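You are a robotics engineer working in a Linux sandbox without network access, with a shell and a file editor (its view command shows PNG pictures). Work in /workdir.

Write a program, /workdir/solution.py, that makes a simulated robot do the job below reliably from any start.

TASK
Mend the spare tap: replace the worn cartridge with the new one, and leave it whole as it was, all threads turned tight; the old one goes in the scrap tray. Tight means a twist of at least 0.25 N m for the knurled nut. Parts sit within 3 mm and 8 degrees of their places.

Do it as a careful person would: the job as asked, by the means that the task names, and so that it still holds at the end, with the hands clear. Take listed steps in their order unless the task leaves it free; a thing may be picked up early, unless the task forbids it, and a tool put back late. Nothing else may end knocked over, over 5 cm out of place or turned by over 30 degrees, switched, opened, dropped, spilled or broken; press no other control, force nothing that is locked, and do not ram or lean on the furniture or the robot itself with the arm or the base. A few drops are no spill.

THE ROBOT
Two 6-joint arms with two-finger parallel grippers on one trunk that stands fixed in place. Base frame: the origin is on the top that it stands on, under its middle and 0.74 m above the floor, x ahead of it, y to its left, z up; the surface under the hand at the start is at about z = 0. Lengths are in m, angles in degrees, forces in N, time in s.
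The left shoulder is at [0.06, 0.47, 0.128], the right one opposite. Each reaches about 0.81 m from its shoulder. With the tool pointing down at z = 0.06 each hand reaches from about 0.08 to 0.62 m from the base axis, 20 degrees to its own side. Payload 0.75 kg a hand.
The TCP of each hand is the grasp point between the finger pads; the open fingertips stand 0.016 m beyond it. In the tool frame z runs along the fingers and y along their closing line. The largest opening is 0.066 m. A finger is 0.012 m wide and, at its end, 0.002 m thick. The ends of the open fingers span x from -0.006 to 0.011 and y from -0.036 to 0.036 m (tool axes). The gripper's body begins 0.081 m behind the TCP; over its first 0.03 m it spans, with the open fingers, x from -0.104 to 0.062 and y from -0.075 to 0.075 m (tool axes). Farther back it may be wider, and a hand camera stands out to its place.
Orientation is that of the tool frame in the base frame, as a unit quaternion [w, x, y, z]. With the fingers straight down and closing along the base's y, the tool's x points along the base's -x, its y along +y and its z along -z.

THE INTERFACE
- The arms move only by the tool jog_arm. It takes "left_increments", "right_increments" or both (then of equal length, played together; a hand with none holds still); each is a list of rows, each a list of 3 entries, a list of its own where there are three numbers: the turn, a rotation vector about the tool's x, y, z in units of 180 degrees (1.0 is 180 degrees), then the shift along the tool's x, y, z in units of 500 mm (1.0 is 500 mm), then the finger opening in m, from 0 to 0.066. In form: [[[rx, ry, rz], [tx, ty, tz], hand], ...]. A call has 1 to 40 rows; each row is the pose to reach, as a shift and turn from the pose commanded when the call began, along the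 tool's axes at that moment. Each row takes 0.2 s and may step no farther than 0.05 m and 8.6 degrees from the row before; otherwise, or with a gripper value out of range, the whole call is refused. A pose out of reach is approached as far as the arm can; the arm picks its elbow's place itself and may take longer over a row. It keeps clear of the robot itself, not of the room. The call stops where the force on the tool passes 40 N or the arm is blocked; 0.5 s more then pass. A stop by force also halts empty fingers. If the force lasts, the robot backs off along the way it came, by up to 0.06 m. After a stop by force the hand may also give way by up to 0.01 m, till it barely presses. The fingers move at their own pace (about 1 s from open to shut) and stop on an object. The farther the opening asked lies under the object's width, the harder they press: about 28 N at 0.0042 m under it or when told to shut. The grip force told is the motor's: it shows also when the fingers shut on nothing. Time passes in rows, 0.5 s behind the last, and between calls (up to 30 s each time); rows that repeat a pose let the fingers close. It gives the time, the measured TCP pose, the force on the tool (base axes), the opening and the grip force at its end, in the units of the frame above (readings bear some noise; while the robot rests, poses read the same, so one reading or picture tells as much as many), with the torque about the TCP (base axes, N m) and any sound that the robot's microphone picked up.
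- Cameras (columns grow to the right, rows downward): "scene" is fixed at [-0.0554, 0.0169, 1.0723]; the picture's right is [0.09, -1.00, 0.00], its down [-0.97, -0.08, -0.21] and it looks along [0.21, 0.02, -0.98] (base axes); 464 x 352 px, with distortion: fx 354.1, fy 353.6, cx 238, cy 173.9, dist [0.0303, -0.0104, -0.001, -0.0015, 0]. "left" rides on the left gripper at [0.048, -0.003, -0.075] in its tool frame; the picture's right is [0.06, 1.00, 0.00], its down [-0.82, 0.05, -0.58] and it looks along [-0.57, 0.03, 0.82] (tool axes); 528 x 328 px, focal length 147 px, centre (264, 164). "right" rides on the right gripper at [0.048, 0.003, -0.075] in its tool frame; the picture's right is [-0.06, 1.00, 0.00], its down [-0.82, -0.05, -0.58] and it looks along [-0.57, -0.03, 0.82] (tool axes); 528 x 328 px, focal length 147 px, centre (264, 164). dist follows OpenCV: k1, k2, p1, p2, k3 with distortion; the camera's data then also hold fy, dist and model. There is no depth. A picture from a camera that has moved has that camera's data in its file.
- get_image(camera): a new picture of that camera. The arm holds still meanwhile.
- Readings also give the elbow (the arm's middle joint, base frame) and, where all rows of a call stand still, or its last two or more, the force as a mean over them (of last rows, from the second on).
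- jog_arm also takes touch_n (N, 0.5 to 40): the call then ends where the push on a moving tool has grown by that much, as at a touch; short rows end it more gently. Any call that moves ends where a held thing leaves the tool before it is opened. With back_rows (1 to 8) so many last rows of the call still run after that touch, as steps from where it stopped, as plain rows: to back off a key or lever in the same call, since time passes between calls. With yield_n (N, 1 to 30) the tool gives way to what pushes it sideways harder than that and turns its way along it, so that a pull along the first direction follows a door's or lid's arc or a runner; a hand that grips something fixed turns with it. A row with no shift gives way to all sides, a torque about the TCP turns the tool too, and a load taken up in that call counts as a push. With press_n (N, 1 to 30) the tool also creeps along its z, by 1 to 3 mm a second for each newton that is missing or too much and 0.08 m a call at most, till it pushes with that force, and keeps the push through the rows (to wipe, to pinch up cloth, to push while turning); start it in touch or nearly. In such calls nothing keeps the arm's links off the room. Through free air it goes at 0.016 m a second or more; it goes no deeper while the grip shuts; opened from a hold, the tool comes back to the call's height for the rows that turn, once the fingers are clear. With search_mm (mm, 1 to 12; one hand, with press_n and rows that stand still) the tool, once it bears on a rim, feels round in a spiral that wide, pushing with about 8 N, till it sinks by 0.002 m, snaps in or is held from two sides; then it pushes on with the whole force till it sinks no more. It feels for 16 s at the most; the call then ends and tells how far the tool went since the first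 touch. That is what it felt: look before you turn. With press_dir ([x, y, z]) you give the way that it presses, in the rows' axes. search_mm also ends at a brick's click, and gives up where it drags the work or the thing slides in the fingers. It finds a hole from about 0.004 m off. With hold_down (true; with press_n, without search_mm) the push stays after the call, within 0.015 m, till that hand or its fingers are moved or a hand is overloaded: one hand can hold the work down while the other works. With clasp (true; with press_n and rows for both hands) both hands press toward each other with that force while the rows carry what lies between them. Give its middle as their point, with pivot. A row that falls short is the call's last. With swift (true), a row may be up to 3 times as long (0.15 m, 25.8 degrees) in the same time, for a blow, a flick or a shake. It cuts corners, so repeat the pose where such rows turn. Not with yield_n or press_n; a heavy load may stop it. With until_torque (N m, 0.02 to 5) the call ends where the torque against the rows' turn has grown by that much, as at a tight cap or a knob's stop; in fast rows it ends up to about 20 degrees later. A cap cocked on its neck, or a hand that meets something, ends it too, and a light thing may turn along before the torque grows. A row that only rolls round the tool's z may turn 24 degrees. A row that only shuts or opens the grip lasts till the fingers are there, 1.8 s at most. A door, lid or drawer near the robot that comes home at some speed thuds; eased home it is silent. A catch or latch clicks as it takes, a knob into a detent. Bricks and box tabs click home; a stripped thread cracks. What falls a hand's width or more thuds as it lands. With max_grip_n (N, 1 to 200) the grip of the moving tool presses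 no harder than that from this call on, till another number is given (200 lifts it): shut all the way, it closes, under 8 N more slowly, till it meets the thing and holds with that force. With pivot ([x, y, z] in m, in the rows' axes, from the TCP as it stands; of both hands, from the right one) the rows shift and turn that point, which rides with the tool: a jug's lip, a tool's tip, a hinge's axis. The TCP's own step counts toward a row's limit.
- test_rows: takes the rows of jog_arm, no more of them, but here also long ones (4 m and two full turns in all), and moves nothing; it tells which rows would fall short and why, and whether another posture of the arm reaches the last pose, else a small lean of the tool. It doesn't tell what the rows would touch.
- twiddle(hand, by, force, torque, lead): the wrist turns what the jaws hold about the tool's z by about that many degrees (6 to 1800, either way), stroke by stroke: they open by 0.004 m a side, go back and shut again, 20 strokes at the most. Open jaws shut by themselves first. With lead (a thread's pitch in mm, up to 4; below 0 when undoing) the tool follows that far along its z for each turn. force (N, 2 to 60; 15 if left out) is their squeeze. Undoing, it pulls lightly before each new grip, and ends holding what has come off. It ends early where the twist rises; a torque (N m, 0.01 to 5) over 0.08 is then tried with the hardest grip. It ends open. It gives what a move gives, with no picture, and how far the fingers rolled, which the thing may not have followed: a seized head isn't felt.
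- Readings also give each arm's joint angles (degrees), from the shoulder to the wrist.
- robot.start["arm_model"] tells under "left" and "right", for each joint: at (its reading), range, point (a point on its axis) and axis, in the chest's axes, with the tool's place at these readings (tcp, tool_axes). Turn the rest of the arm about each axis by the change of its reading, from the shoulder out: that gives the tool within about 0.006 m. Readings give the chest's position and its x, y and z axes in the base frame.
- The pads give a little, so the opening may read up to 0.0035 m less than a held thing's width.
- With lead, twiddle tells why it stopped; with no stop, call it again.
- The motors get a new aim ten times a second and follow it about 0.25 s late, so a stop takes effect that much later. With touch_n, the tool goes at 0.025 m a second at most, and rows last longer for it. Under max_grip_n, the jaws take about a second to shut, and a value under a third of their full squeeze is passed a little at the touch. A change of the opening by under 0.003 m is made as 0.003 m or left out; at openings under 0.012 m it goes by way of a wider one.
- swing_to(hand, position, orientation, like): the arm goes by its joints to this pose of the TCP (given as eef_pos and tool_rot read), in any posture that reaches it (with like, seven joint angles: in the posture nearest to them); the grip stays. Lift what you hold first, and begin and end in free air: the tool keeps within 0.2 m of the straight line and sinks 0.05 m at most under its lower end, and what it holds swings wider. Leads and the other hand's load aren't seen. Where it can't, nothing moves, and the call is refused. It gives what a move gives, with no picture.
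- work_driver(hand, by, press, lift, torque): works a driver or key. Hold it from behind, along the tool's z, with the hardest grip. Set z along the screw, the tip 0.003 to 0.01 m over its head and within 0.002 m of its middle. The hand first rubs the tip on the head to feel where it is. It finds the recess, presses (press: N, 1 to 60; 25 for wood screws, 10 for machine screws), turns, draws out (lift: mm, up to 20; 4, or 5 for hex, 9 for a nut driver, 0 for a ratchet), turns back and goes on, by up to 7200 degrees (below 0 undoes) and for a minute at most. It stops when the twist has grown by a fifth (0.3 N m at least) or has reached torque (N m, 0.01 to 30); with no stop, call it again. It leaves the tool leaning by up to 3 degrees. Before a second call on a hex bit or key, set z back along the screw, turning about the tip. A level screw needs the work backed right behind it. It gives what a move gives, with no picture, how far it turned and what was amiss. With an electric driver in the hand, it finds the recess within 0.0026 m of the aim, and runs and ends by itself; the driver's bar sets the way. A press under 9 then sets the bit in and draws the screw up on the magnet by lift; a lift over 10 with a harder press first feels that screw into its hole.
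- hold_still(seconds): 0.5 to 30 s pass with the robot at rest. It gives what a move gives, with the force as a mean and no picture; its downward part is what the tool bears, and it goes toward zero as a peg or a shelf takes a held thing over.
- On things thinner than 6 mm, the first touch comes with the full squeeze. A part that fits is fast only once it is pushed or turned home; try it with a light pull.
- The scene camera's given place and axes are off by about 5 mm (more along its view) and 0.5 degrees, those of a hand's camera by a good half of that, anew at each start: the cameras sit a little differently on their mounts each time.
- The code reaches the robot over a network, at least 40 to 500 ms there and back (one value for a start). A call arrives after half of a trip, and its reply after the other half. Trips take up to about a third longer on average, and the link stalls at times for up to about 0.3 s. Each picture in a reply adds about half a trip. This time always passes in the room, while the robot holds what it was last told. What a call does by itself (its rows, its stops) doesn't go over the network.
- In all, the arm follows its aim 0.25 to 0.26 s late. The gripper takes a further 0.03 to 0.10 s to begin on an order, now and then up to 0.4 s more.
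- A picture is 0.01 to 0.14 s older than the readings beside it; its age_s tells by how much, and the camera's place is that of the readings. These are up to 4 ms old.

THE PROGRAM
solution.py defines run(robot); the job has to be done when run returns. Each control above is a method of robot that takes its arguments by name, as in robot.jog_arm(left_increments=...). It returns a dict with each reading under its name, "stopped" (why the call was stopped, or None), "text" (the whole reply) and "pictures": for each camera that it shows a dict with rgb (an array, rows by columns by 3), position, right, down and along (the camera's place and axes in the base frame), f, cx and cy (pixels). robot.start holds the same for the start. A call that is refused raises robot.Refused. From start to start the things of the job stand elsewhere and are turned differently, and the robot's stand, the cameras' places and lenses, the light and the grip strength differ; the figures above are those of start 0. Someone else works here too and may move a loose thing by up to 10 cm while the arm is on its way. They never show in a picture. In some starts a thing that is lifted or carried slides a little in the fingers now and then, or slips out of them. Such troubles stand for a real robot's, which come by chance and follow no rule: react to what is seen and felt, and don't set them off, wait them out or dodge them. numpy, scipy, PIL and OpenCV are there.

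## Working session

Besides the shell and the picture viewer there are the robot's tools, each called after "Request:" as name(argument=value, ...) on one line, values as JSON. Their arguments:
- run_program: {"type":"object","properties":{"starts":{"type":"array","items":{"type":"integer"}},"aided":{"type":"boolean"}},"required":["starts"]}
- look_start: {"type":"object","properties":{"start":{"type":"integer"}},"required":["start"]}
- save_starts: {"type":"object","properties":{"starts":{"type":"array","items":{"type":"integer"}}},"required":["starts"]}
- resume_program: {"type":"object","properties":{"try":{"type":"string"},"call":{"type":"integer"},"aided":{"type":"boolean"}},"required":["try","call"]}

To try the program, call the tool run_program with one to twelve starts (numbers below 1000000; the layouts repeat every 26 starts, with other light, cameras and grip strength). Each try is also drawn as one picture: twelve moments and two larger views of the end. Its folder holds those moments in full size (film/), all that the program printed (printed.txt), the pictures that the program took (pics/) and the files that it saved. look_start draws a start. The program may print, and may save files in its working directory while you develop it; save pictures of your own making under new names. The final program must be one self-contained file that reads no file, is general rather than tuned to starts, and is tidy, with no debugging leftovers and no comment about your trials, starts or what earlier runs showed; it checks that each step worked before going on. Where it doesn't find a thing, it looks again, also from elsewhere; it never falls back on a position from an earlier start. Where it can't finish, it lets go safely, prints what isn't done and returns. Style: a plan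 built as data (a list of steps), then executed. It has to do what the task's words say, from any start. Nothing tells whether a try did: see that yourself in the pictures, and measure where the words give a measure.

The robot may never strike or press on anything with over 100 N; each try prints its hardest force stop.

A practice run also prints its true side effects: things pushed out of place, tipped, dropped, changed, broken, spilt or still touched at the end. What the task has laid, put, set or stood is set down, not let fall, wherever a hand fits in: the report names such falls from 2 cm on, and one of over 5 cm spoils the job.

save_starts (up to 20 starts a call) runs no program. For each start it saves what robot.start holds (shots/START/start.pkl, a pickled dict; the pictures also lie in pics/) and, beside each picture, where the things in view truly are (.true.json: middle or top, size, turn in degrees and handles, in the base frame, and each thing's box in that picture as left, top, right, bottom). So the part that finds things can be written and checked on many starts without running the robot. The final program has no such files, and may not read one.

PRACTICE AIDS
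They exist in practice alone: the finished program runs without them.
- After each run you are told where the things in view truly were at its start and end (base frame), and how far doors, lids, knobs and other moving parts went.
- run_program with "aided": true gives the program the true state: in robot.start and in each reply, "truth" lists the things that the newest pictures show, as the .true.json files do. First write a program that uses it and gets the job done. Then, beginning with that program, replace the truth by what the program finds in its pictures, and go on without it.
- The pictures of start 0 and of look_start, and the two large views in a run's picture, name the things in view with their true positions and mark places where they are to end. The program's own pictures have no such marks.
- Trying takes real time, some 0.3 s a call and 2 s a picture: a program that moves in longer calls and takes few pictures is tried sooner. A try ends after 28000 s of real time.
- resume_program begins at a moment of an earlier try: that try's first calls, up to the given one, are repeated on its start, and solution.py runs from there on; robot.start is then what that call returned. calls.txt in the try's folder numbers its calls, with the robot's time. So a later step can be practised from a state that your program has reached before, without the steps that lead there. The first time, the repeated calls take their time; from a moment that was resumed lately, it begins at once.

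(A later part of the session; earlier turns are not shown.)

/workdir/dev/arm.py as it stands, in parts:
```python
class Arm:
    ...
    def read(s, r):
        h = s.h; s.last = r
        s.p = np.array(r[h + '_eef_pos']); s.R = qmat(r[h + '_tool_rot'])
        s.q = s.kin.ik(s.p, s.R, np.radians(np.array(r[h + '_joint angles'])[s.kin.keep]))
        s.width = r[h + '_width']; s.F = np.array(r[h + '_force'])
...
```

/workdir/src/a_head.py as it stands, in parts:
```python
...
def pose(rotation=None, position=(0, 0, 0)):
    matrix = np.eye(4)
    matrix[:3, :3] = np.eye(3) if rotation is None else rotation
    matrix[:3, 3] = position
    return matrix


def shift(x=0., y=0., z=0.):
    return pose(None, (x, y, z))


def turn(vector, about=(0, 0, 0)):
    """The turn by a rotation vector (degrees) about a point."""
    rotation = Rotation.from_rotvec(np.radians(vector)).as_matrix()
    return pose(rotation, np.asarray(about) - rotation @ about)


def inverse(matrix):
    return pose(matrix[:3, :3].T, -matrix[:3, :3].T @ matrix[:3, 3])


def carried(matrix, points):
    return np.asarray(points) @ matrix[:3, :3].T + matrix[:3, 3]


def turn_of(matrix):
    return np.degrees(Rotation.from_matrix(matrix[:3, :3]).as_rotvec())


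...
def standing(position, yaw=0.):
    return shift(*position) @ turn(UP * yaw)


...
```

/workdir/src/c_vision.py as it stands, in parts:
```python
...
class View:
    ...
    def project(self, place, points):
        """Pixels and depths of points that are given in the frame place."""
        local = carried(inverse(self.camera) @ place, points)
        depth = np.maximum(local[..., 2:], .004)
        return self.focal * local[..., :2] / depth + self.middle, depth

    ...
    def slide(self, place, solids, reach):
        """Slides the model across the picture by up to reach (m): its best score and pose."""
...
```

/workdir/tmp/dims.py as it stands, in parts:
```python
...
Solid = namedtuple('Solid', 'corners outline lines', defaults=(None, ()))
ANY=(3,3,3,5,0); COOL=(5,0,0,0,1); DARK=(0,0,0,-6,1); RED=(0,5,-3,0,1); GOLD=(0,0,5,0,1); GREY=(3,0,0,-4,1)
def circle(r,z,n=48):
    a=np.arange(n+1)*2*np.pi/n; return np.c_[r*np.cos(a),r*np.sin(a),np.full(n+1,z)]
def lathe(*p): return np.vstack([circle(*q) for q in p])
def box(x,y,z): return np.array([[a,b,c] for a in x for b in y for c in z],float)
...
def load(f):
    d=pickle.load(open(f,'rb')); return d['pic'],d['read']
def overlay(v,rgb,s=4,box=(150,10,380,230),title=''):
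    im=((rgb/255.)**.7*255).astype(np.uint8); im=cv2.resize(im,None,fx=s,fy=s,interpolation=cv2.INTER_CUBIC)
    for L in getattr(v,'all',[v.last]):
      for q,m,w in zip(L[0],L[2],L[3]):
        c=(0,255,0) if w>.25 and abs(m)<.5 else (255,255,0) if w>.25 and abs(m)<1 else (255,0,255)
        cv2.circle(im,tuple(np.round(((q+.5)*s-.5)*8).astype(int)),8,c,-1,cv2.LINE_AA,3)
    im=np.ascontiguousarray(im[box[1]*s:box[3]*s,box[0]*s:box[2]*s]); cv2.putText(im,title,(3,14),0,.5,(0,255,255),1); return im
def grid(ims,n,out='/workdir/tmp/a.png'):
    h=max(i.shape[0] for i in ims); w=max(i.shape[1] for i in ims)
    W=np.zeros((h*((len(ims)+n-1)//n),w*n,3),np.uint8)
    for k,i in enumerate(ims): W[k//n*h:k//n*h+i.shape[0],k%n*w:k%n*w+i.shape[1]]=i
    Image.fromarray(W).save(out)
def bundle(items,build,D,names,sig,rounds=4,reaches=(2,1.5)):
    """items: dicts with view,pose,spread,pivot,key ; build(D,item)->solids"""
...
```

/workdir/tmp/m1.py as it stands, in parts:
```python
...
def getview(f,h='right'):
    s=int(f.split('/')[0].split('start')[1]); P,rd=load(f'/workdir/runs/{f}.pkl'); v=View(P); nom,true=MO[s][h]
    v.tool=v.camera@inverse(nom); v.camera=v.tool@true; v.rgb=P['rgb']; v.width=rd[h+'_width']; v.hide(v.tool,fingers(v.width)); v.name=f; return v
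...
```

View /workdir/tmp/a.png

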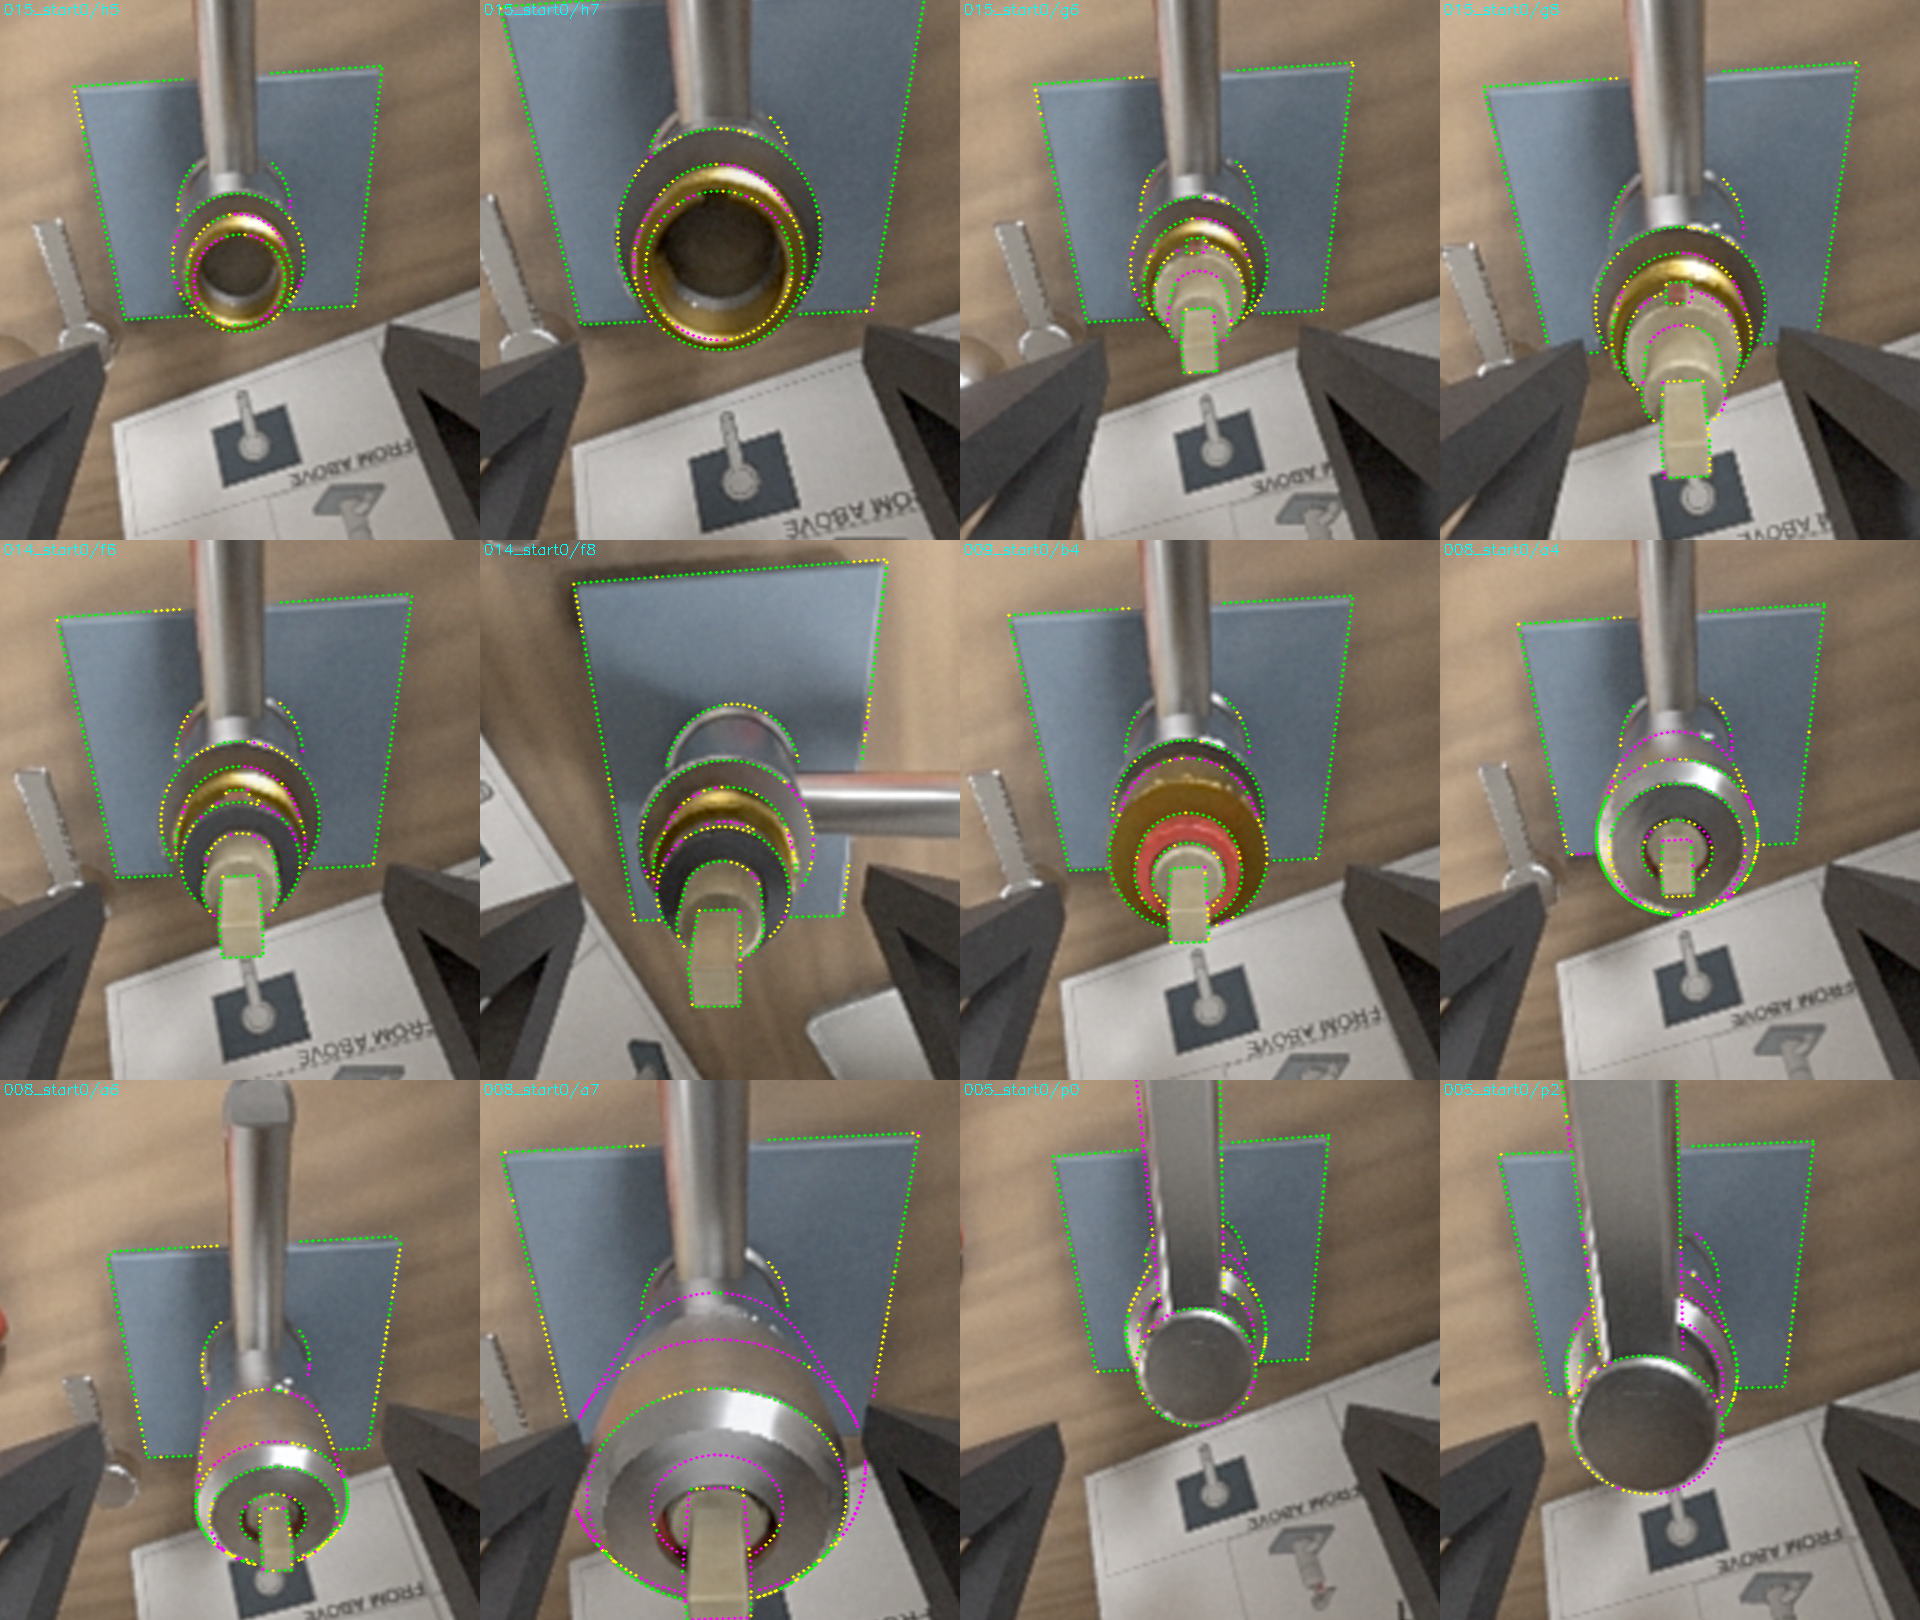

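View /workdir/tmp/b.png

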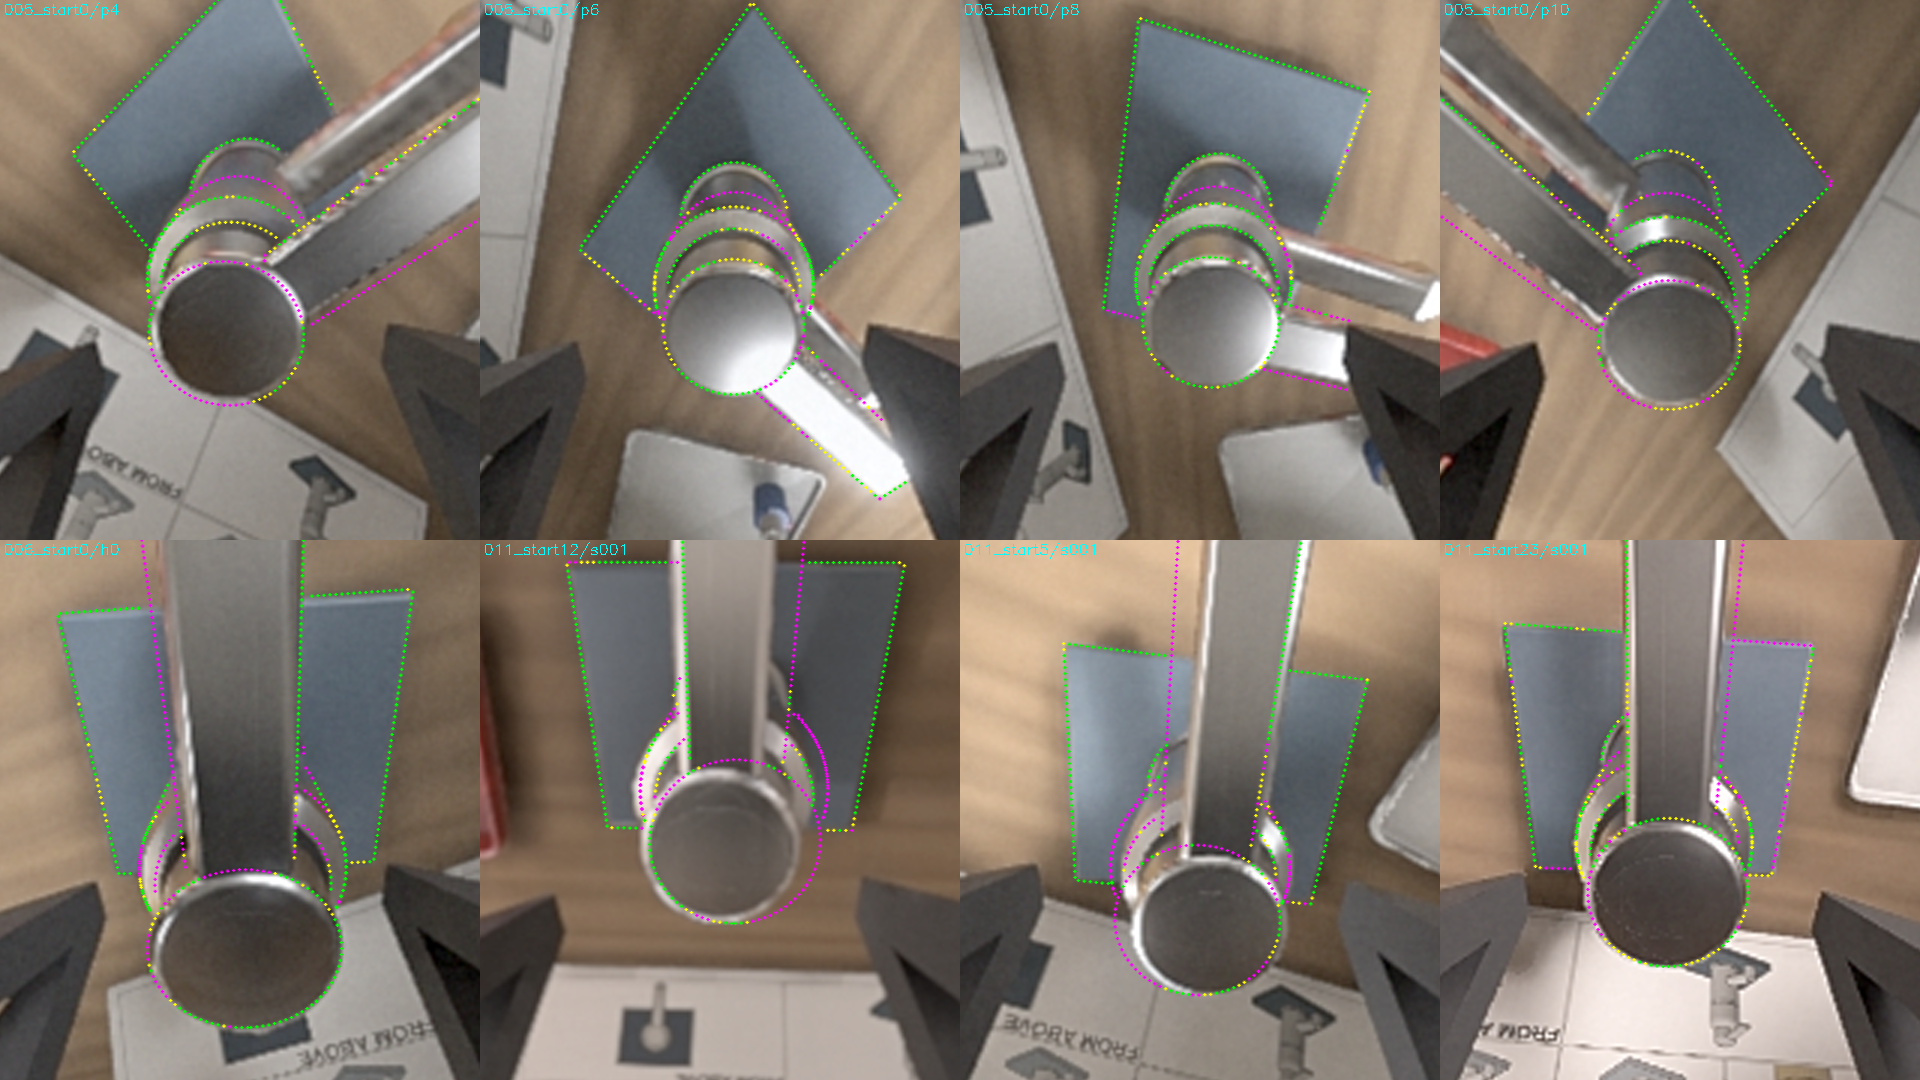

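```bash
cd /workdir && export OMP_NUM_THREADS=1 OPENBLAS_NUM_THREADS=1 && cat > tmp/m3.py <<'EOF'
exec(open('/workdir/tmp/m1.py').read())
D=pickle.load(open('/workdir/tmp/D.pkl','rb')); D.update(lw=.008,hr=.019,cr=.009,sw=.0045,ribw=.002,cz=.034,cn=.054,rr=.014)
def handle(D): return [Solid(lathe((.019,0),(.019,.02))),Solid(box((-D['ll'],-.018),(-D['lw'],D['lw']),(D['lz0'],D['lz'])),ANY),Solid(lathe((.019,.018),(.019,.024)),None,[(circle(D['hr'],.0235),ANY)])]
B=dict(handle=handle,dome=dome,nut=nut,ring=ring,washer=washer,cart=cart)
def item(f,kind,pos,yaw=-16,h='right',held=None,reach=.008):
    v=getview(f,h)
    if held is not None: E=standing(carried(v.tool,[.002,0,held]),yaw)
    else: E=standing(pos,yaw)
    piv=carried(E,[0,0,.012]); E=turn([.5,2.5,0] if h=='right' else [0,0,0],piv)@E
    sp=np.array([.005]*3+[1.5,1.5,4]); sol=B[kind](D); best=None
    for dz in (-.006,-.003,0,.003,.006):
        T=v.slide(shift(z=dz)@E,sol,reach)[1]; f1=v.fit(T,sol,sp,piv,E)
        if best is None or f1.support.sum()>best.support.sum(): best=f1
    return dict(view=v,pose=best.pose,expected=E,spread=sp,pivot=piv,kind=kind)
I=[item('008_start0/a3','handle',(.301,-.165,0),-14,reach=.012),item('007_start0/a0','handle',0,held=.017),item('007_start0/a1','handle',0,held=.017),item('006_start0/h2','handle',0,held=.017)]
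I+=[item('005_start0/p%d'%k,'handle',(.251,-.045,.166)) for k in (0,2,4,6,8,10)]
I+=[item('009_start0/b%d'%k,'dome',0,held=.032) for k in (0,1)]+[item('008_start0/a9','dome',0,held=.032)]
I+=[item('014_start0/f1_%d'%k,'nut',0,held=.017) for k in (1,2)]+[item('014_start0/f4','nut',(.315,-.32,0),reach=.012)]
I+=[item('013_start0/e1_%d'%k,'ring',0,held=.017) for k in (2,3)]+[item('013_start0/e3','ring',(.235,-.33,0)),item('013_start0/e4','ring',(.235,-.33,0))]
I+=[item('015_start0/g2_%d'%k,'washer',0,held=.016) for k in (1,2)]+[item('015_start0/g5','washer',(.16,-.36,0),reach=.02)]
I+=[item('015_start0/h0_3','cart',0,held=.059)]+[item('016_start0/n%d'%k,'cart',(.124,.138,.004),11,'left',reach=.015) for k in (1,2,3,4,5)]
names='ll lw lz0 lz hr dz dt dh uh rh wh cz cr cn sw ribz'.split()
D=bundle(I,lambda D,it:B[it['kind']](D),D,names,{},rounds=4)
ims=[]
for it in I:
    v=it['view']; f=v.fit(it['pose'],B[it['kind']](D),it['spread'],it['pivot'],it['expected']); 
    print(v.name,f.pose[:3,3]*1000,(inverse(v.tool)@f.pose)[:3,3]*1000,turn_of(f.pose@inverse(it['expected'])),f.support)
    c=v.project(f.pose,[0,0,.02])[0].astype(int); x,y=c[0]-55,max(0,c[1]-75)
    ims.append(overlay(v,v.rgb,3,(x,y,x+110,y+130),v.name))
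grid(ims,6)
EOF
time python tmp/m3.py
```

```text
{'ll': '79.64±1.04', 'lw': '7.94±0.13', 'lz0': '17.42±0.77', 'lz': '20.29±0.72', 'hr': '18.49±0.23', 'dz': '41.75±0.11', 'dt': '21.77±0.06', 'dh': '11.33±0.07', 'uh': '9.86±0.10', 'rh': '9.54±0.10', 'wh': '10.26±0.11', 'cz': '32.95±0.27', 'cr': '9.76±0.11', 'cn': '52.39±0.39', 'sw': '4.39±0.08', 'ribz': '11.36±0.92'}
008_start0/a3 [ 297.48 -166.92   -3.53] [  3.29   0.26  82.50] [-0.33  0.81 -2.63] [ 0.00  0.89  0.62]
007_start0/a0 [ 300.10 -168.65   19.94] [-1.14  0.25 16.11] [-0.44 -2.75 -0.23] [ 0.00  0.83  0.95]
007_start0/a1 [ 298.09 -167.63    3.53] [ 1.46 -0.33 13.50] [ 0.18 -0.38 -1.47] [ 0.00  0.83  0.81]
006_start0/h2 [250.88 -48.32 198.29] [-0.60  0.34 17.05] [-1.04 -0.90 -1.50] [ 0.00  0.74  0.90]
005_start0/p0 [248.46 -44.64 170.59] [ 4.96 -0.73 80.35] [-0.00 -0.43  0.40] [ 0.00  0.61  0.68]
005_start0/p2 [252.47 -45.00 163.13] [ 0.68 -7.90 48.02] [-0.37 -0.78  0.78] [ 0.00  0.70  0.71]
005_start0/p4 [251.09 -44.82 163.30] [ 4.91 -1.38 47.54] [-0.05  0.17 -0.10] [ 0.00  0.65  0.69]
005_start0/p6 [249.54 -45.91 164.81] [  0.05   4.36  55.59] [ 0.20 -1.25 -1.93] [ 0.00  0.67  0.72]
005_start0/p8 [249.63 -42.16 159.59] [-2.30  4.74 64.93] [-0.57  0.00  0.24] [ 0.00  0.91  0.88]
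005_start0/p10 [250.78 -46.28 162.05] [-1.49 -4.27 56.61] [ 0.16 -0.05 -0.05] [ 0.00  0.72  0.84]
009_start0/b0 [250.92 -44.35 206.67] [ 0.45 -0.31 33.12] [ 1.16  1.86 -0.20] [ 0.72]
009_start0/b1 [ 302.57 -248.15   -2.93] [-0.17 -0.23 32.98] [ 0.74  0.87 -0.46] [ 0.65]
008_start0/a9 [251.63 -45.01 126.09] [ 0.20 -0.21 32.97] [ 0.95  2.22  0.51] [ 0.78]
014_start0/f1_1 [253.64 -49.17 161.01] [-2.49 -0.01 18.14] [-1.46 -0.72  0.76] [ 0.77]
014_start0/f1_2 [253.54 -48.75 186.43] [-2.53  0.03 18.43] [-1.00 -0.30 -0.05] [ 0.78]
014_start0/f4 [ 313.75 -318.18   -0.52] [-2.74  2.74 65.30] [ 0.72  0.76 -0.20] [ 0.74]
013_start0/e1_2 [254.12 -48.11 179.55] [-3.19  0.09 18.95] [ 0.34  0.05 -0.24] [ 0.69]
013_start0/e1_3 [253.00 -47.84 195.93] [-1.78  0.11 16.91] [ 0.03 -0.39 -0.14] [ 0.65]
013_start0/e3 [ 236.29 -331.53    1.85] [-1.74  0.03 15.77] [-0.22 -0.30 -0.12] [ 0.83]
013_start0/e4 [ 234.74 -329.97    1.28] [-2.01  5.03 53.98] [ 0.21  0.41 -0.44] [ 0.94]
015_start0/g2_1 [255.14 -46.52 176.51] [-2.08  0.05 17.06] [-0.54 -0.30  0.02] [ 0.73]
015_start0/g2_2 [255.15 -46.43 199.90] [-1.93  0.05 16.80] [-0.46 -0.84 -0.14] [ 0.68]
015_start0/g5 [ 159.53 -357.40    0.61] [  0.33   1.47  69.46] [-0.03 -0.06 -0.07] [ 0.87]
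015_start0/h0_3 [253.06 -46.57 167.24] [-2.70 -0.32 60.77] [ 0.41  0.12  1.69] [ 1.00  0.80  0.06  0.80]
016_start0/n1 [ 139.31  135.27    2.65] [-14.54   0.64 122.20] [-0.13 -2.80 -1.53] [ 0.77  0.61  0.87  0.67]
016_start0/n2 [ 135.39  133.42    4.72] [-8.59 11.92 92.41] [ 0.30 -3.02 -1.97] [ 0.81  0.63  0.87  0.52]
016_start0/n3 [ 128.06  131.04    4.94] [ 36.61   2.23  81.92] [-0.11 -2.93 -1.36] [ 0.84  0.95  0.81  0.62]
016_start0/n4 [ 125.23  130.17    5.30] [29.12 -2.82 64.08] [-0.04 -2.61 -1.31] [ 0.92  0.92  0.73  0.67]
016_start0/n5 [ 113.87  125.80    3.89] [ 34.98 -12.60  55.61] [-0.89 -1.18 -2.86] [ 0.91  0.90  0.72  0.89]
real	0m11.428s
user	0m10.340s
sys	0m0.572s
```

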